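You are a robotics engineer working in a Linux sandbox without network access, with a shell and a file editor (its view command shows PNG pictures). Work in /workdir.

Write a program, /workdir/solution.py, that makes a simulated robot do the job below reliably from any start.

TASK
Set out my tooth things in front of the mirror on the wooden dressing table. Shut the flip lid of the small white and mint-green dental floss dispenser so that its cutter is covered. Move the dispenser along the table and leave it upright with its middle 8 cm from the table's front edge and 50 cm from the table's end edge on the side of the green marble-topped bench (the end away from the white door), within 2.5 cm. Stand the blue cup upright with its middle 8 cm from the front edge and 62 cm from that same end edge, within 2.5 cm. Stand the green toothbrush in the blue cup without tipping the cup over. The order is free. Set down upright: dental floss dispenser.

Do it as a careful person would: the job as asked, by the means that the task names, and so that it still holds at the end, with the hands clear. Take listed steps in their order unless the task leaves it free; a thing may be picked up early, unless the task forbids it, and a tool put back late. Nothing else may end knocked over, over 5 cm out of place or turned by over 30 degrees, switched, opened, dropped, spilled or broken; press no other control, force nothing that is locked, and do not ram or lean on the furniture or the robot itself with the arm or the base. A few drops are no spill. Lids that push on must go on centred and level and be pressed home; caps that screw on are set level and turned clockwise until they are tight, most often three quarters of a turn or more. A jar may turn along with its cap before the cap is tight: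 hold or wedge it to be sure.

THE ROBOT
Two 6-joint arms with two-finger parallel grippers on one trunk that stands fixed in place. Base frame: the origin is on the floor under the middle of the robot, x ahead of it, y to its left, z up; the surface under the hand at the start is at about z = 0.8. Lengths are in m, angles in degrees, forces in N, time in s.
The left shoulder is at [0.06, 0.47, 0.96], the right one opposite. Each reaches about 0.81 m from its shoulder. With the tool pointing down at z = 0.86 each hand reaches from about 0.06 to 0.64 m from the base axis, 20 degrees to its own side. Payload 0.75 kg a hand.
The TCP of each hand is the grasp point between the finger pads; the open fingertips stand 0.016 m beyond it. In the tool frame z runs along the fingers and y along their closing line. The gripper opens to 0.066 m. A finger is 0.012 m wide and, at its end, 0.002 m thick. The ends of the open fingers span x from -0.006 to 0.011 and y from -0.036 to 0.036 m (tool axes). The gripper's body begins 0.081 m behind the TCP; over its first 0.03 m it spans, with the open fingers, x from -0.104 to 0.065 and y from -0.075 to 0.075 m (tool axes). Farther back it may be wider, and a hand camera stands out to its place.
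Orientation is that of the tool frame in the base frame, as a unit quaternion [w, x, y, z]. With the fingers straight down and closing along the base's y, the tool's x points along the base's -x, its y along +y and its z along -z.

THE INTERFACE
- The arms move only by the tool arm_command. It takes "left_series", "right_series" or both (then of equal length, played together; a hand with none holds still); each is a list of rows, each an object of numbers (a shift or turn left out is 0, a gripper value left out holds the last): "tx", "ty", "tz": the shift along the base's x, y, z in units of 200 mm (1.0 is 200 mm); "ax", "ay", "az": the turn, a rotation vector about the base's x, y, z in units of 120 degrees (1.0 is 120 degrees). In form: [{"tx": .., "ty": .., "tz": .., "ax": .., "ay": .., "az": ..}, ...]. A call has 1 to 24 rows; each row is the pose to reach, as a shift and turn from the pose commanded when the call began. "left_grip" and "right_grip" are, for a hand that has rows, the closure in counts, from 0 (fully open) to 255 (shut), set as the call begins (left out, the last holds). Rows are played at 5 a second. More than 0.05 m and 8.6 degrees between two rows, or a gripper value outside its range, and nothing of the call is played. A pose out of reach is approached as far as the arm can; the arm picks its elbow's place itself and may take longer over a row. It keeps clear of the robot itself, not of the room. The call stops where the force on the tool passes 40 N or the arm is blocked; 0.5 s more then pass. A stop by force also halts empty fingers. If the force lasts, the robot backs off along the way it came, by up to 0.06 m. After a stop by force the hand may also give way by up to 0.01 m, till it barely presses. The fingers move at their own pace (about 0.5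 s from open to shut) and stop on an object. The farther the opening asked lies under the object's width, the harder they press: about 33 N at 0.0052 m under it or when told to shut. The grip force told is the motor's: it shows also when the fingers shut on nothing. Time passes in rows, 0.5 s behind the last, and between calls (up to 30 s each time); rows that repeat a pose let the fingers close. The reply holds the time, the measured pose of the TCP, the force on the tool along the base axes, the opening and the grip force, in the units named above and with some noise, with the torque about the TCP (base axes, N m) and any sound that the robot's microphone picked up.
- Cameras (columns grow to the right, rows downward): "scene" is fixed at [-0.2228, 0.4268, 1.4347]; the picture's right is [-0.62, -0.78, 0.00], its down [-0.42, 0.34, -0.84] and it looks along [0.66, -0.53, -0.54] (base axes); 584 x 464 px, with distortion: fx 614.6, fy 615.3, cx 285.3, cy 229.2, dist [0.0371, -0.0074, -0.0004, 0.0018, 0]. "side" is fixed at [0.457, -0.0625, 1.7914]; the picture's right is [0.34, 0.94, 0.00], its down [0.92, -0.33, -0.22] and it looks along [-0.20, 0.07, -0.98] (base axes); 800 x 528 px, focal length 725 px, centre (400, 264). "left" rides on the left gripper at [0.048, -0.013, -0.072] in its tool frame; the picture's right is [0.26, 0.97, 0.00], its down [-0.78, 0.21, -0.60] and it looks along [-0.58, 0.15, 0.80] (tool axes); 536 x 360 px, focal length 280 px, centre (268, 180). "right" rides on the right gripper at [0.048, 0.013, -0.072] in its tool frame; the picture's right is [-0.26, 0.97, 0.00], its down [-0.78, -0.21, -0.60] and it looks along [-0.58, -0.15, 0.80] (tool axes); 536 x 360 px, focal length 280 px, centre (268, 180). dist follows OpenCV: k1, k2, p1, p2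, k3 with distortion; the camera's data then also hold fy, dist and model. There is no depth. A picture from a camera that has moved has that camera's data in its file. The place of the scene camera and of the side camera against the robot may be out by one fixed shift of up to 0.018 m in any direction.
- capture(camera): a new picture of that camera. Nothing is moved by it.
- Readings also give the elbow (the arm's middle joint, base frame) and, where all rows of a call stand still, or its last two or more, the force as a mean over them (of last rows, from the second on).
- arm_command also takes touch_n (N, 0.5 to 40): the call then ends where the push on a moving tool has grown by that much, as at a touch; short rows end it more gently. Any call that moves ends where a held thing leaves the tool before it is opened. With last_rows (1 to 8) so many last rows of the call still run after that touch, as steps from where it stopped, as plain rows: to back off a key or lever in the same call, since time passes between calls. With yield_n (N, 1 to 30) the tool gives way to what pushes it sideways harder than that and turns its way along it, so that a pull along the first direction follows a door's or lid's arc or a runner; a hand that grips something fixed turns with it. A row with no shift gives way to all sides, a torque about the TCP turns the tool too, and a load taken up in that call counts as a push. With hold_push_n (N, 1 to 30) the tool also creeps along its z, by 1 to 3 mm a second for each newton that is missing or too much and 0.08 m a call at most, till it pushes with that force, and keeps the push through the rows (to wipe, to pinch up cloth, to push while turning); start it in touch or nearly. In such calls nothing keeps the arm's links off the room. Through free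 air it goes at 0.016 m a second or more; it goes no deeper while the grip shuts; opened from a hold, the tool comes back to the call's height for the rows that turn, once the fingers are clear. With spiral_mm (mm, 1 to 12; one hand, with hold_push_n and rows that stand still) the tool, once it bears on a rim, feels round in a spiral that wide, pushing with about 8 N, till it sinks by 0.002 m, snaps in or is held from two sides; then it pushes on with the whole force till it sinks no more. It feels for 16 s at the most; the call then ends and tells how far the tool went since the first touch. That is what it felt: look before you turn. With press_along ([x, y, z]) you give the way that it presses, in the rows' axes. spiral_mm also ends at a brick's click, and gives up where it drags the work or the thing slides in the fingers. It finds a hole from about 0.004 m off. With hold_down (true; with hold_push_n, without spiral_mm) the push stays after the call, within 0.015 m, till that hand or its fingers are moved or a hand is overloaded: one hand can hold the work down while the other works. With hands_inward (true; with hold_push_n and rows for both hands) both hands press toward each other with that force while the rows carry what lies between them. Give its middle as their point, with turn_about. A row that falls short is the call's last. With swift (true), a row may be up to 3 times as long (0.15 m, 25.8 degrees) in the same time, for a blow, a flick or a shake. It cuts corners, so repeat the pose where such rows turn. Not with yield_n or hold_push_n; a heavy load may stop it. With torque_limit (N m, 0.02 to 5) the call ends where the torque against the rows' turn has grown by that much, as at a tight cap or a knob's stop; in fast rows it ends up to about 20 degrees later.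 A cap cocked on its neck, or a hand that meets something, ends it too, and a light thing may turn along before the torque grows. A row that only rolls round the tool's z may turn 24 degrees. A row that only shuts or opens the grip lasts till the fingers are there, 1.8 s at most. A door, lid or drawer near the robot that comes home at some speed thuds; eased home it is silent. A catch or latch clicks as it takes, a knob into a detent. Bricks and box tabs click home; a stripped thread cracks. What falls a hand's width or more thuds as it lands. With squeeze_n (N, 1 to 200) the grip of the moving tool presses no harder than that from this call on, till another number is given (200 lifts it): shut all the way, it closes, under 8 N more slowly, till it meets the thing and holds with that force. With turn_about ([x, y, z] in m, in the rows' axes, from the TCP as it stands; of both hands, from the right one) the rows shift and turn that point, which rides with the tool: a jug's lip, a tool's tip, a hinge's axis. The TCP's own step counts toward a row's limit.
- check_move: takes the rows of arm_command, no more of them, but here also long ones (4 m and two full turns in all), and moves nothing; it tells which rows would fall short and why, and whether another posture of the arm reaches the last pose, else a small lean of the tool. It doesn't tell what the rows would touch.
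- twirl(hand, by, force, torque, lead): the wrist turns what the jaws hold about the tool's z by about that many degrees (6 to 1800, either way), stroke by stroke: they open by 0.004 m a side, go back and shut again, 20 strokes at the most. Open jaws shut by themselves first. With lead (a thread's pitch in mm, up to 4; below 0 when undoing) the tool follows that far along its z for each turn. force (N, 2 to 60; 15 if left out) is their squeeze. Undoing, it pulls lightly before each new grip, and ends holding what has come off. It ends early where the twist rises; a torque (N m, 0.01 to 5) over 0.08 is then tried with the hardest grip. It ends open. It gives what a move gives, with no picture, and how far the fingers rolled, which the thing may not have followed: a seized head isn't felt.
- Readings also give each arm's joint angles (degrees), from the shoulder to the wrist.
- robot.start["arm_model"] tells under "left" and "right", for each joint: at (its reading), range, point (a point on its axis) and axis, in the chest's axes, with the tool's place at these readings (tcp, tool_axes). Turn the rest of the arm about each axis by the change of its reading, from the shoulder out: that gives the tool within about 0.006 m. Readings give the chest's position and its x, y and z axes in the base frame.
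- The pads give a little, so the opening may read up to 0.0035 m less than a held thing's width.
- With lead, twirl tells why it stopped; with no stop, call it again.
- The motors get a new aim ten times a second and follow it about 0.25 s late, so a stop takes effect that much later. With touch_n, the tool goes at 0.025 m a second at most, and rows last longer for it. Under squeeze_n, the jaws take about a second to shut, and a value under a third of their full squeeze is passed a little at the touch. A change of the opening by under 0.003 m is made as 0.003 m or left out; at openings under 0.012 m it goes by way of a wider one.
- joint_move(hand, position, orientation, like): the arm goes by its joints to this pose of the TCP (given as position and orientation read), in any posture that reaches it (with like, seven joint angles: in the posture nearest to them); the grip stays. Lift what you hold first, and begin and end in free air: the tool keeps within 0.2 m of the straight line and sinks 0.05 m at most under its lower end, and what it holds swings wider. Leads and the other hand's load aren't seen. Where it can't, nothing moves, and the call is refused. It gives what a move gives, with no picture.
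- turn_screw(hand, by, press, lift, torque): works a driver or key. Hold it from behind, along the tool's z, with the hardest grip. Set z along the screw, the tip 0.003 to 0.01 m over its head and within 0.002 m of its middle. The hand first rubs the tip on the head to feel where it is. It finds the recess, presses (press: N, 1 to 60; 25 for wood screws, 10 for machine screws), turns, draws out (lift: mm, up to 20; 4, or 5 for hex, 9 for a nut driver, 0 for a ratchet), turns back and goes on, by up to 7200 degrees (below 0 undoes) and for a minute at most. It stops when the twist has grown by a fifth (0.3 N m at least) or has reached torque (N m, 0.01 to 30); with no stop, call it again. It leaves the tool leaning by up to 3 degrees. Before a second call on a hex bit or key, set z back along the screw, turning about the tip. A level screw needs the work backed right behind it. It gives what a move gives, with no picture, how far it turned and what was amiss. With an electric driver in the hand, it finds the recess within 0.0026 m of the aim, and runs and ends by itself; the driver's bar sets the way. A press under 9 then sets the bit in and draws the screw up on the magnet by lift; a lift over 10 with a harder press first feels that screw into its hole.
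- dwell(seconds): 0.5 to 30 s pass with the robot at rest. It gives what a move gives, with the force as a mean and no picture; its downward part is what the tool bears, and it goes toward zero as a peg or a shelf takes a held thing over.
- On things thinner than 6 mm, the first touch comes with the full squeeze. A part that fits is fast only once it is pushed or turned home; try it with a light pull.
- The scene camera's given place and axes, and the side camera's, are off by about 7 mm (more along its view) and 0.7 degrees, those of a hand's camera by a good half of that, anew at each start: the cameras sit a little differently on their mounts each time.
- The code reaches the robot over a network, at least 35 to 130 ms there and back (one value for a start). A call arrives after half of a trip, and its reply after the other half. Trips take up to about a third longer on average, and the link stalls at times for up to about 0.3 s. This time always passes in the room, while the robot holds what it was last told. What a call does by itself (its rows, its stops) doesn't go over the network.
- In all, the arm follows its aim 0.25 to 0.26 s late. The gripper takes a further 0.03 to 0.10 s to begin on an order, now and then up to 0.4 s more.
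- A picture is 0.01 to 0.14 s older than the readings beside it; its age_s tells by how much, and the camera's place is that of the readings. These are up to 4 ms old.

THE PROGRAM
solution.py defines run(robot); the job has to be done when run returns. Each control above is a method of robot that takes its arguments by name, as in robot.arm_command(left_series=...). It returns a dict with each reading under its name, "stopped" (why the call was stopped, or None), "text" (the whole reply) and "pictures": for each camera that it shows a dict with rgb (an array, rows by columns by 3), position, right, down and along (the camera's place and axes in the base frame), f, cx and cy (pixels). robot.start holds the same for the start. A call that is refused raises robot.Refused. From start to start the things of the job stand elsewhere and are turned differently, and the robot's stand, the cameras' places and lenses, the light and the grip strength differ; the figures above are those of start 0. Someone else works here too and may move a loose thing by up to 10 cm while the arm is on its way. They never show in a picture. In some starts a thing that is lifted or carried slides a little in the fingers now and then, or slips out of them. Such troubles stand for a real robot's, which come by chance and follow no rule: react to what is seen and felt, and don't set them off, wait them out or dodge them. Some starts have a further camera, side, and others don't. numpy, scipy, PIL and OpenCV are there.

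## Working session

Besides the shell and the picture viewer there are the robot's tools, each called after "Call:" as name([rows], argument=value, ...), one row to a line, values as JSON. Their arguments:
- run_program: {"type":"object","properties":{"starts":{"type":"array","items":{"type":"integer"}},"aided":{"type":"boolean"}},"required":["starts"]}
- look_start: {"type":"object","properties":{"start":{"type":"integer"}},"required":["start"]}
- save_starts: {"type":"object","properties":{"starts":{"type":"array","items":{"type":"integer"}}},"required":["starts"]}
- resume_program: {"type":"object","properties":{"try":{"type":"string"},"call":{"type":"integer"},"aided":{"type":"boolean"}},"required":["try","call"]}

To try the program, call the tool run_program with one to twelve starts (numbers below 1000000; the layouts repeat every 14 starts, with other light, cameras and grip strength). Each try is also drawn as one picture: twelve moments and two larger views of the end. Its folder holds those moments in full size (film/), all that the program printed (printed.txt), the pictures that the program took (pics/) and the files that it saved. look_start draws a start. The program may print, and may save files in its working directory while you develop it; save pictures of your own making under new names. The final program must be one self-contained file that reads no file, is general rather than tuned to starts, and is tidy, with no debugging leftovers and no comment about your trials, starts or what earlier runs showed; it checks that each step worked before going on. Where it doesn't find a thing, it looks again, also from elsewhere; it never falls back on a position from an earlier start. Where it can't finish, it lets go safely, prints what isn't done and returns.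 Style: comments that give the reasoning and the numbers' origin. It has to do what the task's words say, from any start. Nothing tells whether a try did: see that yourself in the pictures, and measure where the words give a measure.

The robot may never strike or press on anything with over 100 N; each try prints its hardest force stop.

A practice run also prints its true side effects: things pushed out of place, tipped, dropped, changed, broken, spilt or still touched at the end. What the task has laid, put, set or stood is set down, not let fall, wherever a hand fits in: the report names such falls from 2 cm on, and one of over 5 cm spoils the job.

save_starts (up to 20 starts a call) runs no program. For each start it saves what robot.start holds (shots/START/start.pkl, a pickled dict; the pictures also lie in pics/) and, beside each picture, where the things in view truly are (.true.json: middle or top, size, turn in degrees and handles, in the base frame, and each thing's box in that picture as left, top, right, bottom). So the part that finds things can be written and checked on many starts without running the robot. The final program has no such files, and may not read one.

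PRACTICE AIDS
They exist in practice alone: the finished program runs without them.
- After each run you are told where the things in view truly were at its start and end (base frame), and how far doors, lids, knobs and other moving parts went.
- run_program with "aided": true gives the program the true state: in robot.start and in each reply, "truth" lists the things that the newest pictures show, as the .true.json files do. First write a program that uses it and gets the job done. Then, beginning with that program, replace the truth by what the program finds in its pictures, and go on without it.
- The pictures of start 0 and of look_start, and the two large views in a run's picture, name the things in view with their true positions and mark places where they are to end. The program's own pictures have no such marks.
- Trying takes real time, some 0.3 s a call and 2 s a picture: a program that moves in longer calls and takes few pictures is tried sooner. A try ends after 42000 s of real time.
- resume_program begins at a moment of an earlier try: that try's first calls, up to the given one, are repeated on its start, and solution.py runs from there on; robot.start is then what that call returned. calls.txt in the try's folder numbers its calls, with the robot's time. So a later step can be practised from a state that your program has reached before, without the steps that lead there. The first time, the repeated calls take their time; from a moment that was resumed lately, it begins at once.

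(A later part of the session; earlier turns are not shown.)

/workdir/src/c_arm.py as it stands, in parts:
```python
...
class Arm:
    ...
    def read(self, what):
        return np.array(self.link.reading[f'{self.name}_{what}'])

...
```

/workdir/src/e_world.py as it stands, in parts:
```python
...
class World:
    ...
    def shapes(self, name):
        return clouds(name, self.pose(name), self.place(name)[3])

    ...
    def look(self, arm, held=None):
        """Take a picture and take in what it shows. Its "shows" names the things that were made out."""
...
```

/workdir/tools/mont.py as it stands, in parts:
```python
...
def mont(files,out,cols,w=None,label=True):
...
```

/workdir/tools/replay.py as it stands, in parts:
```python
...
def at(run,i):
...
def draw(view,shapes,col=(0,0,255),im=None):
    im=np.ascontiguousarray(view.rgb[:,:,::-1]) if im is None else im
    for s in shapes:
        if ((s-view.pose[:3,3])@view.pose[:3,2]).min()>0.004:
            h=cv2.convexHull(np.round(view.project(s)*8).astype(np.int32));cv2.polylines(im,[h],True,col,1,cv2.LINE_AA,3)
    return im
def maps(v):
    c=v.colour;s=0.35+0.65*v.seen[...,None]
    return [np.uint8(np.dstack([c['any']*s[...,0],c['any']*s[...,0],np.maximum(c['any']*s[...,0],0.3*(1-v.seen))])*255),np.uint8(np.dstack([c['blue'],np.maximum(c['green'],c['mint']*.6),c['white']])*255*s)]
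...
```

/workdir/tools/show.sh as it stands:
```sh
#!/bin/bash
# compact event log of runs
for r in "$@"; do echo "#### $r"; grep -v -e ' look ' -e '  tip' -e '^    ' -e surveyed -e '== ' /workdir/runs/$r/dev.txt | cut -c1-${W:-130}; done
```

Call:
run_program(starts=[61,63,69,71,64,66], aided=true)

```text
start 61: the program ran to its end; ended at 334 s after 234 calls; force stops 0; side effects: none; picture: runs/017_start61/film.png
truly, at the start (base frame, m): dental floss box lid middle [0.371, -0.114, 0.842], turned to 110.0 degrees (shut 0.0, open 130.0); dental floss box middle [0.357, -0.105, 0.818], turned -124.0 degrees; dressing table top [0.362, -0.11, 0.8], turned -90.0 degrees; rinse cup middle [0.44, -0.148, 0.843], turned -110.0 degrees; toothbrush middle [0.438, 0.137, 0.808], turned -85.0 degrees; curling iron switch middle [0.396, -0.28, 0.841], slid to 0.0 (shut 0.0, open 0.022); curling iron middle [0.513, -0.28, 0.821], turned 0.0 degrees; nail polish bottle cap middle [0.574, -0.128, 0.855], turned -85.0 degrees; mirror face middle [0.623, 0.05, 1.035], turned to 0.0 degrees (shut 0.0, open 40.0); curling iron clamp middle [0.546, -0.28, 0.844], turned to -0.0 degrees (shut 0.0, open 25.0); nail polish bottle cap middle [0.574, -0.092, 0.855], turned -82.0 degrees; hair wax jar lid middle [0.4, 0.332, 0.843], turned -91.0 degrees; nail polish bottle middle [0.574, -0.128, 0.825], turned -85.0 degrees; nail polish bottle cap middle [0.61, -0.128, 0.855], turned -81.0 degrees; nail polish bottle middle [0.574, -0.092, 0.825], turned -82.0 degrees; nail polish bottle cap middle [0.61, -0.093, 0.855], turned -94.0 degrees
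truly, at the end (base frame, m): dental floss box lid middle [0.352, 0.103, 0.842], turned to -0.0 degrees (shut 0.0, open 130.0); dental floss box middle [0.352, 0.103, 0.818], turned 0.0 degrees; dressing table top [0.362, -0.11, 0.8], turned -90.0 degrees; rinse cup middle [0.35, -0.017, 0.843], turned -110.0 degrees; toothbrush middle [0.349, -0.04, 0.889], turned -92.0 degrees; lipstick cap middle [0.36, 0.47, 0.847], turned -94.0 degrees; lipstick middle [0.36, 0.47, 0.832], turned -94.0 degrees; hair wax jar lid middle [0.4, 0.332, 0.843], turned -91.0 degrees; claw hair clip jaw middle [0.396, 0.412, 0.815], turned to -0.0 degrees (shut 0.0, open 38.0); hair wax jar middle [0.4, 0.332, 0.823], turned -91.0 degrees; claw hair clip middle [0.416, 0.411, 0.822], turned -92.0 degrees; curling iron switch middle [0.396, -0.28, 0.841], slid to 0.0 (shut 0.0, open 0.022); hair dryer switch middle [0.393, -0.606, 0.843], slid to -0.0 (shut 0.0, open 0.024); hair dryer middle [0.434, -0.552, 0.837], turned -90.0 degrees; heated roller set switch middle [0.528, 0.34, 0.841], slid to 0.0 (shut 0.0, open 0.016); curling iron middle [0.513, -0.28, 0.821], turned 0.0 degrees
truly, parts that move: dental floss box lid turns from 0 (shut) to 130 (open) degrees: 110 at the start, -0 to 110.1 on the way, -0 at the end; curling iron switch slides from 0 (shut) to 22 (open) mm: 0 at the start, 0 to 0 on the way, 0 at the end; mirror face turns from 0 (shut) to 40 (open) degrees: 0 at the start, 0 to 0 on the way, 0 at the end; curling iron clamp turns from 0 (shut) to 25 (open) degrees: -0 at the start, -0 to -0 on the way, -0 at the end; hair dryer switch slides from 0 (shut) to 24 (open) mm: -0 at the start, -0 to -0 on the way, -0 at the end; lighted mirror dial turns from 0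 (shut) to 120 (open) degrees: 0 at the start, 0 to 0 on the way, 0 at the end; center dresser drawer slides from 0 (shut) to 328 (open) mm: 0 at the start, 0 to 0 on the way, 0 at the end; heated roller set switch slides from 0 (shut) to 16 (open) mm: 0 at the start, 0 to 0 on the way, 0 at the end

start 63: the program ran to its end; ended at 420 s after 307 calls; force stops 0; side effects: none; picture: runs/017_start63/film.png
truly, at the start (base frame, m): dental floss box lid middle [0.301, -0.155, 0.842], turned to 110.0 degrees (shut 0.0, open 130.0); dental floss box middle [0.287, -0.164, 0.818], turned -56.0 degrees; dressing table top [0.362, -0.16, 0.8], turned -90.0 degrees; rinse cup middle [0.422, -0.044, 0.843], turned -1.0 degrees; toothbrush middle [0.441, 0.02, 0.808], turned -180.0 degrees; curling iron switch middle [0.396, -0.33, 0.841], slid to 0.0 (shut 0.0, open 0.022); curling iron middle [0.513, -0.33, 0.821], turned 0.0 degrees; curling iron clamp middle [0.546, -0.33, 0.844], turned to -0.0 degrees (shut 0.0, open 25.0); curling iron cord middle [0.548, -0.379, 0.809]; nail polish bottle cap middle [0.574, -0.178, 0.855], turned -85.0 degrees; nail polish bottle cap middle [0.574, -0.142, 0.855], turned -82.0 degrees; nail polish bottle cap middle [0.61, -0.178, 0.855], turned -81.0 degrees; nail polish bottle middle [0.574, -0.178, 0.825], turned -85.0 degrees; mirror face middle [0.623, 0.0, 1.035], turned to 0.0 degrees (shut 0.0, open 40.0); nail polish bottle cap middle [0.61, -0.143, 0.855], turned -94.0 degrees; hair wax jar lid middle [0.4, 0.282, 0.843], turned -91.0 degrees
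truly, at the end (base frame, m): dental floss box lid middle [0.356, 0.055, 0.842], turned to -0.0 degrees (shut 0.0, open 130.0); dental floss box middle [0.356, 0.055, 0.818], turned 166.0 degrees; dressing table top [0.362, -0.16, 0.8], turned -90.0 degrees; rinse cup middle [0.354, -0.061, 0.843], turned -5.0 degrees; toothbrush middle [0.341, -0.081, 0.888], turned -122.0 degrees; lipstick cap middle [0.36, 0.42, 0.847], turned -94.0 degrees; lipstick cap middle [0.391, 0.421, 0.847], turned -89.0 degrees; lipstick middle [0.36, 0.42, 0.832], turned -94.0 degrees; lipstick cap middle [0.42, 0.42, 0.847], turned -84.0 degrees; curling iron switch middle [0.396, -0.33, 0.841], slid to 0.0 (shut 0.0, open 0.022); lipstick middle [0.391, 0.421, 0.832], turned -89.0 degrees; eye shadow compact lid middle [0.39, 0.482, 0.815], turned to -0.0 degrees (shut 0.0, open 115.0); lipstick middle [0.42, 0.42, 0.832], turned -84.0 degrees; claw hair clip jaw middle [0.396, 0.362, 0.815], turned to -0.0 degrees (shut 0.0, open 38.0); hair wax jar lid middle [0.4, 0.282, 0.843], turned -91.0 degrees; eye shadow compact middle [0.391, 0.482, 0.805], turned -89.0 degrees
truly, parts that move: dental floss box lid turns from 0 (shut) to 130 (open) degrees: 110 at the start, -0 to 110.1 on the way, -0 at the end; curling iron switch slides from 0 (shut) to 22 (open) mm: 0 at the start, 0 to 0 on the way, 0 at the end; curling iron clamp turns from 0 (shut) to 25 (open) degrees: -0 at the start, -0 to -0 on the way, -0 at the end; mirror face turns from 0 (shut) to 40 (open) degrees: 0 at the start, 0 to 0 on the way, 0 at the end; hair dryer switch slides from 0 (shut) to 24 (open) mm: -0 at the start, -0 to -0 on the way, -0 at the end; lighted mirror dial turns from 0 (shut) to 120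 (open) degrees: 0 at the start, 0 to 0 on the way, 0 at the end; claw hair clip jaw turns from 0 (shut) to 38 (open) degrees: -0 at the start, -0 to -0 on the way, -0 at the end; heated roller set switch slides from 0 (shut) to 16 (open) mm: 0 at the start, 0 to 0 on the way, 0 at the end

start 69: the program ran to its end; ended at 354 s after 233 calls; force stops 0; side effects: none; picture: runs/017_start69/film.png
truly, at the start (base frame, m): dental floss box lid middle [0.297, -0.127, 0.842], turned to 110.0 degrees (shut 0.0, open 130.0); dental floss box middle [0.313, -0.126, 0.818], turned 95.0 degrees; dressing table top [0.362, -0.16, 0.8], turned -90.0 degrees; rinse cup middle [0.39, -0.112, 0.843], turned -177.0 degrees; toothbrush middle [0.438, 0.098, 0.808], turned -111.0 degrees; hair wax jar lid middle [0.4, 0.282, 0.843], turned -91.0 degrees; curling iron switch middle [0.396, -0.33, 0.841], slid to 0.0 (shut 0.0, open 0.022); hair wax jar middle [0.4, 0.282, 0.823], turned -91.0 degrees; mirror face middle [0.623, 0.0, 1.035], turned to 0.0 degrees (shut 0.0, open 40.0); nail polish bottle cap middle [0.574, -0.178, 0.855], turned -85.0 degrees; nail polish bottle cap middle [0.574, -0.142, 0.855], turned -82.0 degrees; curling iron middle [0.513, -0.33, 0.821], turned 0.0 degrees; curling iron clamp middle [0.546, -0.33, 0.844], turned to -0.0 degrees (shut 0.0, open 25.0); nail polish bottle cap middle [0.61, -0.178, 0.855], turned -81.0 degrees; nail polish bottle middle [0.574, -0.178, 0.825], turned -85.0 degrees; nail polish bottle cap middle [0.61, -0.143, 0.855], turned -94.0 degrees
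truly, at the end (base frame, m): dental floss box lid middle [0.357, 0.06, 0.842], turned to -0.0 degrees (shut 0.0, open 130.0); dental floss box middle [0.357, 0.06, 0.818], turned 180.0 degrees; dressing table top [0.362, -0.16, 0.8], turned -90.0 degrees; rinse cup middle [0.354, -0.06, 0.843], turned -172.0 degrees; toothbrush middle [0.348, -0.082, 0.888], turned -105.0 degrees; curling iron switch middle [0.396, -0.33, 0.841], slid to 0.0 (shut 0.0, open 0.022); claw hair clip jaw middle [0.396, 0.362, 0.815], turned to -0.0 degrees (shut 0.0, open 38.0); hair wax jar lid middle [0.4, 0.282, 0.843], turned -91.0 degrees; claw hair clip middle [0.416, 0.361, 0.822], turned -92.0 degrees; curling iron middle [0.513, -0.33, 0.821], turned 0.0 degrees; hair dryer switch middle [0.393, -0.656, 0.843], slid to -0.0 (shut 0.0, open 0.024); curling iron clamp middle [0.546, -0.33, 0.844], turned to -0.0 degrees (shut 0.0, open 25.0); hair dryer middle [0.434, -0.602, 0.837], turned -90.0 degrees; heated roller set switch middle [0.528, 0.29, 0.841], slid to 0.0 (shut 0.0, open 0.016); heated roller middle [0.577, 0.362, 0.861], turned -90.0 degrees; curling iron cord middle [0.548, -0.379, 0.809]
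truly, parts that move: dental floss box lid turns from 0 (shut) to 130 (open) degrees: 110 at the start, -0 to 110.1 on the way, -0 at the end; curling iron switch slides from 0 (shut) to 22 (open) mm: 0 at the start, 0 to 0 on the way, 0 at the end; mirror face turns from 0 (shut) to 40 (open) degrees: 0 at the start, 0 to 0 on the way, 0 at the end; curling iron clamp turns from 0 (shut) to 25 (open) degrees: -0 at the start, -0 to -0 on the way, -0 at the end; hair dryer switch slides from 0 (shut) to 24 (open) mm: -0 at the start, -0 to -0 on the way, -0 at the end; lighted mirror dial turns from 0 (shut) to 120 (open) degrees: 0 at the start, 0 to 0 on the way, 0 at the end; claw hair clip jaw turns from 0 (shut) to 38 (open) degrees: -0 at the start, -0 to -0 on the way, -0 at the end; heated roller set switch slides from 0 (shut) to 16 (open) mm: 0 at the start, 0 to 0 on the way, 0 at the end

start 71: the program ran to its end; ended at 444 s after 363 calls; force stops 0; side effects: none; picture: runs/017_start71/film.png
truly, at the start (base frame, m): dental floss box lid middle [0.366, -0.201, 0.842], turned to 110.0 degrees (shut 0.0, open 130.0); dental floss box middle [0.382, -0.2, 0.818], turned 93.0 degrees; dressing table top [0.362, -0.16, 0.8], turned -90.0 degrees; rinse cup middle [0.408, -0.092, 0.843], turned -164.0 degrees; toothbrush middle [0.435, 0.087, 0.808], turned -80.0 degrees; curling iron switch middle [0.396, -0.33, 0.841], slid to 0.0 (shut 0.0, open 0.022); mirror face middle [0.623, 0.0, 1.035], turned to 0.0 degrees (shut 0.0, open 40.0); hair wax jar lid middle [0.4, 0.282, 0.843], turned -91.0 degrees; hair wax jar middle [0.4, 0.282, 0.823], turned -91.0 degrees; lighted mirror dial middle [0.586, 0.0, 0.835], turned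 to 0.0 degrees (shut 0.0, open 120.0); nail polish bottle cap middle [0.574, -0.178, 0.855], turned -85.0 degrees; curling iron middle [0.513, -0.33, 0.821], turned 0.0 degrees; nail polish bottle cap middle [0.574, -0.142, 0.855], turned -82.0 degrees; curling iron clamp middle [0.546, -0.33, 0.844], turned to -0.0 degrees (shut 0.0, open 25.0); nail polish bottle middle [0.574, -0.178, 0.825], turned -85.0 degrees; nail polish bottle cap middle [0.61, -0.178, 0.855], turned -81.0 degrees
truly, at the end (base frame, m): dental floss box lid middle [0.336, 0.059, 0.842], turned to 110.3 degrees (shut 0.0, open 130.0); dental floss box middle [0.352, 0.064, 0.818], turned 105.0 degrees; dressing table top [0.362, -0.16, 0.8], turned -90.0 degrees; rinse cup middle [0.352, -0.059, 0.843], turned -165.0 degrees; toothbrush middle [0.35, -0.082, 0.889], turned -94.0 degrees; lipstick cap middle [0.36, 0.42, 0.847], turned -94.0 degrees; lipstick cap middle [0.391, 0.421, 0.847], turned -89.0 degrees; lipstick middle [0.36, 0.42, 0.832], turned -94.0 degrees; lipstick cap middle [0.42, 0.42, 0.847], turned -84.0 degrees; lipstick middle [0.391, 0.421, 0.832], turned -89.0 degrees; curling iron switch middle [0.396, -0.33, 0.841], slid to 0.0 (shut 0.0, open 0.022); eye shadow compact lid middle [0.39, 0.482, 0.815], turned to -0.0 degrees (shut 0.0, open 115.0); lipstick middle [0.42, 0.42, 0.832], turned -84.0 degrees; claw hair clip jaw middle [0.396, 0.362, 0.815], turned to -0.0 degrees (shut 0.0, open 38.0); hair wax jar lid middle [0.4, 0.282, 0.843], turned -91.0 degrees; eye shadow compact middle [0.391, 0.482, 0.805], turned -89.0 degrees
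truly, parts that move: dental floss box lid turns from 0 (shut) to 130 (open) degrees: 110 at the start, 110 to 110.3 on the way, 110.3 at the end; curling iron switch slides from 0 (shut) to 22 (open) mm: 0 at the start, 0 to 0 on the way, 0 at the end; mirror face turns from 0 (shut) to 40 (open) degrees: 0 at the start, 0 to 0 on the way, 0 at the end; lighted mirror dial turns from 0 (shut) to 120 (open) degrees: 0 at the start, 0 to 0 on the way, 0 at the end; curling iron clamp turns from 0 (shut) to 25 (open) degrees: -0 at the start, -0 to -0 on the way, -0 at the end; hair dryer switch slides from 0 (shut) to 24 (open) mm: -0 at the start, -0 to -0 on the way, -0 at the end; claw hair clip jaw turns from 0 (shut) to 38 (open) degrees: -0 at the start, -0 to -0 on the way, -0 at the end; heated roller set switch slides from 0 (shut) to 16 (open) mm: 0 at the start, 0 to 0 on the way, 0 at the end

start 64: the program ran to its end; ended at 295 s after 210 calls; force stops 0; side effects: none; picture: runs/017_start64/film.png
truly, at the start (base frame, m): dental floss box lid middle [0.371, -0.071, 0.842], turned to 110.0 degrees (shut 0.0, open 130.0); dental floss box middle [0.384, -0.06, 0.818], turned 131.0 degrees; dressing table top [0.362, -0.16, 0.8], turned -90.0 degrees; rinse cup middle [0.397, -0.18, 0.843], turned 27.0 degrees; toothbrush middle [0.451, 0.071, 0.808], turned 91.0 degrees; curling iron switch middle [0.396, -0.33, 0.841], slid to 0.0 (shut 0.0, open 0.022); hair wax jar lid middle [0.4, 0.282, 0.843], turned -91.0 degrees; mirror face middle [0.623, 0.0, 1.035], turned to 0.0 degrees (shut 0.0, open 40.0); hair wax jar middle [0.4, 0.282, 0.823], turned -91.0 degrees; curling iron middle [0.513, -0.33, 0.821], turned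 0.0 degrees; nail polish bottle cap middle [0.574, -0.178, 0.855], turned -85.0 degrees; nail polish bottle cap middle [0.574, -0.142, 0.855], turned -82.0 degrees; curling iron clamp middle [0.546, -0.33, 0.844], turned to -0.0 degrees (shut 0.0, open 25.0); lighted mirror dial middle [0.586, 0.0, 0.835], turned to 0.0 degrees (shut 0.0, open 120.0); nail polish bottle middle [0.574, -0.178, 0.825], turned -85.0 degrees; nail polish bottle middle [0.574, -0.142, 0.825], turned -82.0 degrees
truly, at the end (base frame, m): dental floss box lid middle [0.356, 0.055, 0.842], turned to -0.0 degrees (shut 0.0, open 130.0); dental floss box middle [0.356, 0.055, 0.818], turned 179.0 degrees; dressing table top [0.362, -0.16, 0.8], turned -90.0 degrees; rinse cup middle [0.352, -0.061, 0.843], turned 28.0 degrees; toothbrush middle [0.372, -0.074, 0.889], turned -32.0 degrees; lipstick cap middle [0.36, 0.42, 0.847], turned -94.0 degrees; lipstick cap middle [0.391, 0.421, 0.847], turned -89.0 degrees; lipstick middle [0.36, 0.42, 0.832], turned -94.0 degrees; lipstick cap middle [0.42, 0.42, 0.847], turned -84.0 degrees; curling iron switch middle [0.396, -0.33, 0.841], slid to 0.0 (shut 0.0, open 0.022); lipstick middle [0.391, 0.421, 0.832], turned -89.0 degrees; lipstick middle [0.42, 0.42, 0.832], turned -84.0 degrees; eye shadow compact lid middle [0.39, 0.482, 0.815], turned to -0.0 degrees (shut 0.0, open 115.0); hair wax jar lid middle [0.4, 0.282, 0.843], turned -91.0 degrees; claw hair clip jaw middle [0.396, 0.362, 0.815], turned to -0.0 degrees (shut 0.0, open 38.0); eye shadow compact middle [0.391, 0.482, 0.805], turned -89.0 degrees
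truly, parts that move: dental floss box lid turns from 0 (shut) to 130 (open) degrees: 110 at the start, -0 to 110.1 on the way, -0 at the end; curling iron switch slides from 0 (shut) to 22 (open) mm: 0 at the start, 0 to 0 on the way, 0 at the end; mirror face turns from 0 (shut) to 40 (open) degrees: 0 at the start, 0 to 0 on the way, 0 at the end; curling iron clamp turns from 0 (shut) to 25 (open) degrees: -0 at the start, -0 to -0 on the way, -0 at the end; lighted mirror dial turns from 0 (shut) to 120 (open) degrees: 0 at the start, 0 to 0 on the way, 0 at the end; hair dryer switch slides from 0 (shut) to 24 (open) mm: -0 at the start, -0 to -0 on the way, -0 at the end; heated roller set switch slides from 0 (shut) to 16 (open) mm: 0 at the start, 0 to 0 on the way, 0 at the end; claw hair clip jaw turns from 0 (shut) to 38 (open) degrees: -0 at the start, -0 to -0 on the way, -0 at the end

start 66: the program ran to its end; ended at 378 s after 254 calls; force stops 0; side effects: none; picture: runs/017_start66/film.png
truly, at the start (base frame, m): dental floss box lid middle [0.33, -0.073, 0.842], turned to 110.0 degrees (shut 0.0, open 130.0); dental floss box middle [0.344, -0.082, 0.818], turned 58.0 degrees; dressing table top [0.412, -0.06, 0.8], turned -90.0 degrees; rinse cup middle [0.474, -0.078, 0.843], turned 0.0 degrees; toothbrush middle [0.453, 0.088, 0.808], turned 89.0 degrees; curling iron switch middle [0.446, -0.23, 0.841], slid to 0.0 (shut 0.0, open 0.022); curling iron middle [0.563, -0.23, 0.821], turned 0.0 degrees; mirror face middle [0.673, 0.1, 1.035], turned to 0.0 degrees (shut 0.0, open 40.0); hair wax jar lid middle [0.45, 0.382, 0.843], turned -91.0 degrees; curling iron clamp middle [0.596, -0.23, 0.844], turned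 to -0.0 degrees (shut 0.0, open 25.0); nail polish bottle cap middle [0.624, -0.078, 0.855], turned -85.0 degrees; nail polish bottle cap middle [0.624, -0.042, 0.855], turned -82.0 degrees; hair wax jar middle [0.45, 0.382, 0.823], turned -91.0 degrees; lighted mirror dial middle [0.636, 0.1, 0.835], turned to 0.0 degrees (shut 0.0, open 120.0); nail polish bottle middle [0.624, -0.078, 0.825], turned -85.0 degrees; nail polish bottle middle [0.624, -0.042, 0.825], turned -82.0 degrees
truly, at the end (base frame, m): dental floss box lid middle [0.398, 0.16, 0.842], turned to -0.0 degrees (shut 0.0, open 130.0); dental floss box middle [0.398, 0.16, 0.818], turned 0.0 degrees; dressing table top [0.412, -0.06, 0.8], turned -90.0 degrees; rinse cup middle [0.401, 0.036, 0.843], turned 1.0 degrees; toothbrush middle [0.424, 0.042, 0.888], turned 15.0 degrees; lipstick cap middle [0.41, 0.52, 0.847], turned -94.0 degrees; hair wax jar lid middle [0.45, 0.382, 0.843], turned -91.0 degrees; lipstick cap middle [0.44, 0.522, 0.847], turned -89.0 degrees; lipstick middle [0.41, 0.52, 0.832], turned -94.0 degrees; hair wax jar middle [0.45, 0.382, 0.823], turned -91.0 degrees; hair dryer switch middle [0.443, -0.556, 0.843], slid to -0.0 (shut 0.0, open 0.024); lipstick cap middle [0.47, 0.52, 0.847], turned -84.0 degrees; claw hair clip jaw middle [0.446, 0.462, 0.815], turned to -0.0 degrees (shut 0.0, open 38.0); lipstick middle [0.44, 0.522, 0.832], turned -89.0 degrees; claw hair clip middle [0.466, 0.461, 0.822], turned -92.0 degrees; lipstick middle [0.47, 0.52, 0.832], turned -84.0 degrees
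truly, parts that move: dental floss box lid turns from 0 (shut) to 130 (open) degrees: 110 at the start, -0 to 110.1 on the way, -0 at the end; curling iron switch slides from 0 (shut) to 22 (open) mm: 0 at the start, 0 to 0 on the way, 0 at the end; mirror face turns from 0 (shut) to 40 (open) degrees: 0 at the start, 0 to 0 on the way, 0 at the end; curling iron clamp turns from 0 (shut) to 25 (open) degrees: -0 at the start, -0 to -0 on the way, -0 at the end; lighted mirror dial turns from 0 (shut) to 120 (open) degrees: 0 at the start, 0 to 0 on the way, 0 at the end; center dresser drawer slides from 0 (shut) to 328 (open) mm: 0 at the start, 0 to 0 on the way, 0 at the end; hair dryer switch slides from 0 (shut) to 24 (open) mm: -0 at the start, -0 to -0 on the way, -0 at the end; heated roller set switch slides from 0 (shut) to 16 (open) mm: 0 at the start, 0 to 0 on the way, 0 at the end
```

```bash
cd /workdir; bash tools/show.sh 017_start71; for r in 61 63 64 66 69; do echo "## $r"; grep -h -e edges -e true_grasp -e TROUBLE -e standing -e END -e 'NOT SEEN' -e STOPPED runs/017_start$r/dev.txt | cut -c1-170; done; python3 tools/slips.py 017_start{61,63,64,66,69,71}
```

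```text
#### 017_start71
[55] edges 0.278 0.562 72 68
[55] plan dispenser 2s right head 4 tilt 15 to [ 398.0 -240.0  818.0   90.0] lift 14
[68] grip right dispenser gap 0.0389 err [ 1.0  0.2 -0.2]
[79] plan dispenser 2s right head -0 tilt 0 to [ 398.0 -240.0  818.0   90.0] lift 14
[90] grip right dispenser gap 0.0389 err [ 0.9 -0.2 -0.9]
[101] plan dispenser 2s right head -0 tilt 0 to [ 398.0 -240.0  818.0   90.0] lift 14
[112] grip right dispenser gap 0.0389 err [-1.1 -0.3 -1.2]
[124] plan dispenser 2s right head -0 tilt 0 to [ 398.0 -240.0  818.0   90.0] lift 14
[132] grip right dispenser gap 0.0389 err [ 0.2 -0.6  0.8]
[144] plan dispenser 2s right head 0 tilt 0 to [ 398.0 -240.0  818.0   90.0] lift 14
[152] grip right dispenser gap 0.0389 err [ 0.0 -0.8  1.6]
[164] plan dispenser 2s right head -0 tilt 0 to [ 398.0 -240.0  818.0   90.0] lift 14
[175] grip right dispenser gap 0.0389 err [-0.1 -0.1  0.1]
[187] plan dispenser 2s right head -0 tilt 0 to [ 398.0 -240.0  818.0   90.0] lift 14
[195] grip right dispenser gap 0.0389 err [-0.3 -0.2  1.1]
[207] plan dispenser 2s right head -0 tilt 0 to [ 398.0 -240.0  818.0   90.0] lift 14
[218] grip right dispenser gap 0.0389 err [-0.4  0.0 -0.6]
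[230] plan dispenser 2s right head -0 tilt 0 to [ 398.0 -240.0  818.0   90.0] lift 14
[241] grip right dispenser gap 0.0389 err [ 0.1 -0.1 -0.5]
[253] plan dispenser 1s right head -0 tilt 30 to [ 358.0   62.0  818.0  105.0] lift 14
[262] grip right dispenser gap 0.0389 err [-1.1  1.5 -0.2]
[273] plan cup 0s right head -60 tilt 4 to [358.0 -58.0 800.0   0.0] lift 14
[278] TROUBLE the cup is not where it was
[293] plan cup 0s right head -180 tilt 4 to [358.0 -58.0 800.0   0.0] lift 14
[307] grip right cup gap 0.0029 err [ 0.4  1.1  3.0]
[319] plan brush 1s left head 10 tilt 0 to [359.1 -79.3 895.4 -90.0] lift None
[333] grip left brush gap 0.0099 err [ 0.4 -0.4 -0.4]
[337] true_grasp [-2.0  8.0  1.0  0.9  0.8] changed ['cup', 'dispenser'] dist 0.22 mid off [ 6.4  0.2 -1.7]
[354] standing False 0.0 [0.35, -0.082, 0.889] -94.0 60
[361] standing True 1.0 [0.35, -0.082, 0.889] -94.0 60
[363] END ["the dispenser's lid is not shut"]
## 61
[55] edges 0.266 0.606 80 43
[206] true_grasp [ 0.0  0.0  1.0  1.0  1.0]  ['cup', 'dispenser'] dist 0.23 mid off [-5.3  0.8 -1.4]
[224] standing False 0.0 [0.349, -0.04, 0.889] -92.0 60
[227] standing False 0.0 [0.349, -0.04, 0.889] -92.0 60
[232] standing True 0.75 [0.349, -0.04, 0.889] -92.0 60
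[234] END []
## 63
[55] edges 0.272 0.552 48 64
[278] true_grasp [ 0.0  0.0  1.0  1.0  1.0]  ['cup', 'dispenser'] dist 0.27 mid off [-2.4 -8.3  0.7]
[297] standing False 0.0 [0.341, -0.081, 0.888] -122.0 60
[300] standing False 0.0 [0.341, -0.081, 0.888] -122.0 60
[305] standing True 0.69140625 [0.341, -0.081, 0.888] -122.0 60
[307] END []
## 64
[55] edges 0.266 0.558 76 59
[184] true_grasp [-2.0  0.0  1.0  1.0  0.9]  ['cup'] dist 0.26 mid off [-5.0 -0.1 -0.0]
[201] standing False 0.0 [0.372, -0.074, 0.889] -32.0 60
[208] standing True 1.0 [0.372, -0.074, 0.889] -32.0 60
[210] END []
## 66
[55] edges 0.316 0.662 130 43
[227] true_grasp [ 0.0  0.0  1.0  1.0  1.0]  ['cup'] dist 0.27 mid off [-0.1 -1.2  1.6]
[244] standing False 0.0 [0.424, 0.042, 0.888] 15.0 60
[252] standing True 0.9206543 [0.424, 0.042, 0.888] 15.0 60
[254] END []
## 69
[55] edges 0.274 0.556 77 59
[205] true_grasp [ 0.0  0.0  1.0  1.0  1.0]  ['cup'] dist 0.25 mid off [ 0.2 -2.1 -2.9]
[231] standing True 0.625 [0.348, -0.082, 0.888] -105.0 60
[233] END []
017_start61 [96-123] dispenser in right moved [-1. -1.  1.] tilt 4.0
017_start63 [68-75] dispenser in right moved [ 3. -4.  1.] tilt 3.0
017_start64 [41-42] cup shifted [57.  7.  0.]; [179-188] brush in left moved [ 4. -3.  4.] tilt 0
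017_start66 [194-200] cup in right moved [ 2.  0. -0.] tilt 7.0; [222-233] brush in left moved [-0. -4.  3.] tilt 0
017_start69 
017_start71 [273-274] cup shifted [-60.  17.   0.]
```

```bash
cd /workdir; cat tools/replay.py; grep -n "look" runs/017_start69/dev.txt | tail -7 | cut -c1-200;  grep -n "look" runs/017_start63/dev.txt | tail -4 | cut -c1-200
```

```text
# replay single looks of a run:  replay.py RUN call [call ...]
import sys,glob,pickle
exec(''.join(open(f).read() for f in sorted(glob.glob('/workdir/src/[a-h]_*.py'))))
sys.path.insert(0,'/workdir/tools');from mont import mont
np.set_printoptions(precision=2,suppress=True,linewidth=220)
_cache={}
class Fake:
    def __init__(s,start): s.start=start
    def capture(s,camera): return s.reply
def load(run):
    if run not in _cache:
        LOG=pickle.load(open(f'/workdir/runs/{run}/log.pkl','rb'));ST=pickle.load(open(f'/workdir/runs/{run}/states.pkl','rb'))
        _cache[run]=LOG,ST,Job(Fake(LOG[0][2]))
    return _cache[run]
def at(run,i):
    LOG,ST,job=load(run)
    job.link.reading=dict(LOG[0][2])
    for k in range(1,i): job.link.reading.update(LOG[k][2])
    W=job.world;s=ST[i];W.x=s['x'].copy();W.covariance=s['covariance'].copy();W.known=set(s['known']);W.in_cup=s['in_cup']
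    for a in job.arms: a.offsets=W.x[W.SLOT[a.name]]
    job.link.robot.reply=LOG[i][2]
    arm=job.arms[LOG[i][1]['camera']=='right']
    return job,W,arm
def truth(run,i):
    LOG=load(run)[0];T={}
    for k in range(i+1): T.update({t['name']:t for t in LOG[k][2].get('truth',[]) or []})
    return T
def draw(view,shapes,col=(0,0,255),im=None):
    im=np.ascontiguousarray(view.rgb[:,:,::-1]) if im is None else im
    for s in shapes:
        if ((s-view.pose[:3,3])@view.pose[:3,2]).min()>0.004:
            h=cv2.convexHull(np.round(view.project(s)*8).astype(np.int32));cv2.polylines(im,[h],True,col,1,cv2.LINE_AA,3)
    return im
def maps(v):
    c=v.colour;s=0.35+0.65*v.seen[...,None]
    return [np.uint8(np.dstack([c['any']*s[...,0],c['any']*s[...,0],np.maximum(c['any']*s[...,0],0.3*(1-v.seen))])*255),np.uint8(np.dstack([c['blue'],np.maximum(c['green'],c['mint']*.6),c['white']])*255*s)]
if __name__=='__main__':
    ims=[]
    for a in sys.argv[1:]:
        if 'start' in a: run=a;continue
        job,W,arm=at(run,int(a))
        v=W.take(arm);im=draw(v,[s for n in W.known for s in W.shapes(n)]);ims+=[im]+maps(v)
        job,W,arm=at(run,int(a))
        _s=World.sight
        def sight(self,view,name):
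            r=_s(self,view,name);print(a,name,r,np.array(self.info)[:3].tolist() and np.array(self.info)[:3]);return r
        World.sight=sight;v=W.look(arm);World.sight=_s;print(v.shows,W.known)
    mont(ims,'/workdir/view/a.png',3)
48:[185]  look right 0s  cup [355.2 -63.2   0.3   0.0  -0.0] [0.354, -0.059, 0.843] -172.0 0 | dispenser [357.4  57.0 180.5 -14.0   0.0] [0.357, 0.06, 0.818] 180.0 0
51:[195]  look left 0s  brush [ 440.3   97.1  249.2    3.5    0.0] [0.438, 0.098, 0.808] -111.0 0
52:[197]  look left 2s  
54:[205]  look right 1s lost:{'brush'} cup [355.6 -62.3   0.3   0.0   0.0] [0.354, -0.059, 0.843] -172.0 0
57:[223]  look left 0s  cup [355.7 -62.2   0.3   0.0   0.0] [0.354, -0.06, 0.843] -172.0 0
58:[226]  look left 1s  cup [355.8 -62.2   0.3   0.0  -0.0] [0.354, -0.06, 0.843] -172.0 0
59:[231]  look right 0s  cup [355.9 -62.4   0.3   0.0   0.0] [0.354, -0.06, 0.843] -172.0 0 | dispenser [358.1  57.8 180.5 -14.1   0.0] [0.357, 0.06, 0.818] 180.0 0
68:[278]  look right 0s lost:{'brush'} cup [350.9 -65.1   0.2   0.0   0.0] [0.354, -0.061, 0.843] -6.0 0 | dispenser [354.3  50.9 164.8  -3.1  -0.0] [0.356, 0.055, 0.818] 166.0 0
71:[297]  look left 0s  dispenser [354.4  50.8 164.8  -3.1  -0.0] [0.356, 0.055, 0.818] 166.0 0 | cup [350.7 -65.0   0.2   0.0   0.0] [0.354, -0.061, 0.843] -5.0 0
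73:[300]  look left 1s lost:{'brush'} dispenser [354.5  50.8 164.7  -3.1  -0.0] [0.356, 0.055, 0.818] 166.0 0 | cup [350.8 -65.0   0.2   0.0   0.0] [0.354, -0.061, 0.843] -5.0 0
75:[305]  look right 1s lost:{'brush'} cup [350.9 -65.4   0.2   0.0  -0.0] [0.354, -0.061, 0.843] -5.0 0 | dispenser [354.5  50.8 164.7  -2.9  -0.0] [0.356, 0.055, 0.818] 166.0 0
```

```bash
cd /workdir; cat > tools/v.py <<'EOF'
# montage of looks: picture with model + green map with hidden parts dimmed
import sys;sys.argv,args=sys.argv[:1],sys.argv[1:]
exec(open('/workdir/tools/replay.py').read().split("if __name__")[0])
ims=[]
for a in args:
    if 'start' in a: run=a;continue
    job,W,arm=at(run,int(a));v=W.look(arm);ims+=[draw(v,[s for n in W.known for s in W.shapes(n)]),maps(v)[1]]
mont(ims,'/workdir/view/a.png',4)
EOF
python3 tools/v.py 017_start69 223 226 231 017_start63 297 300 305 017_start71 337 017_start61 227
```

```text
(no output)
```

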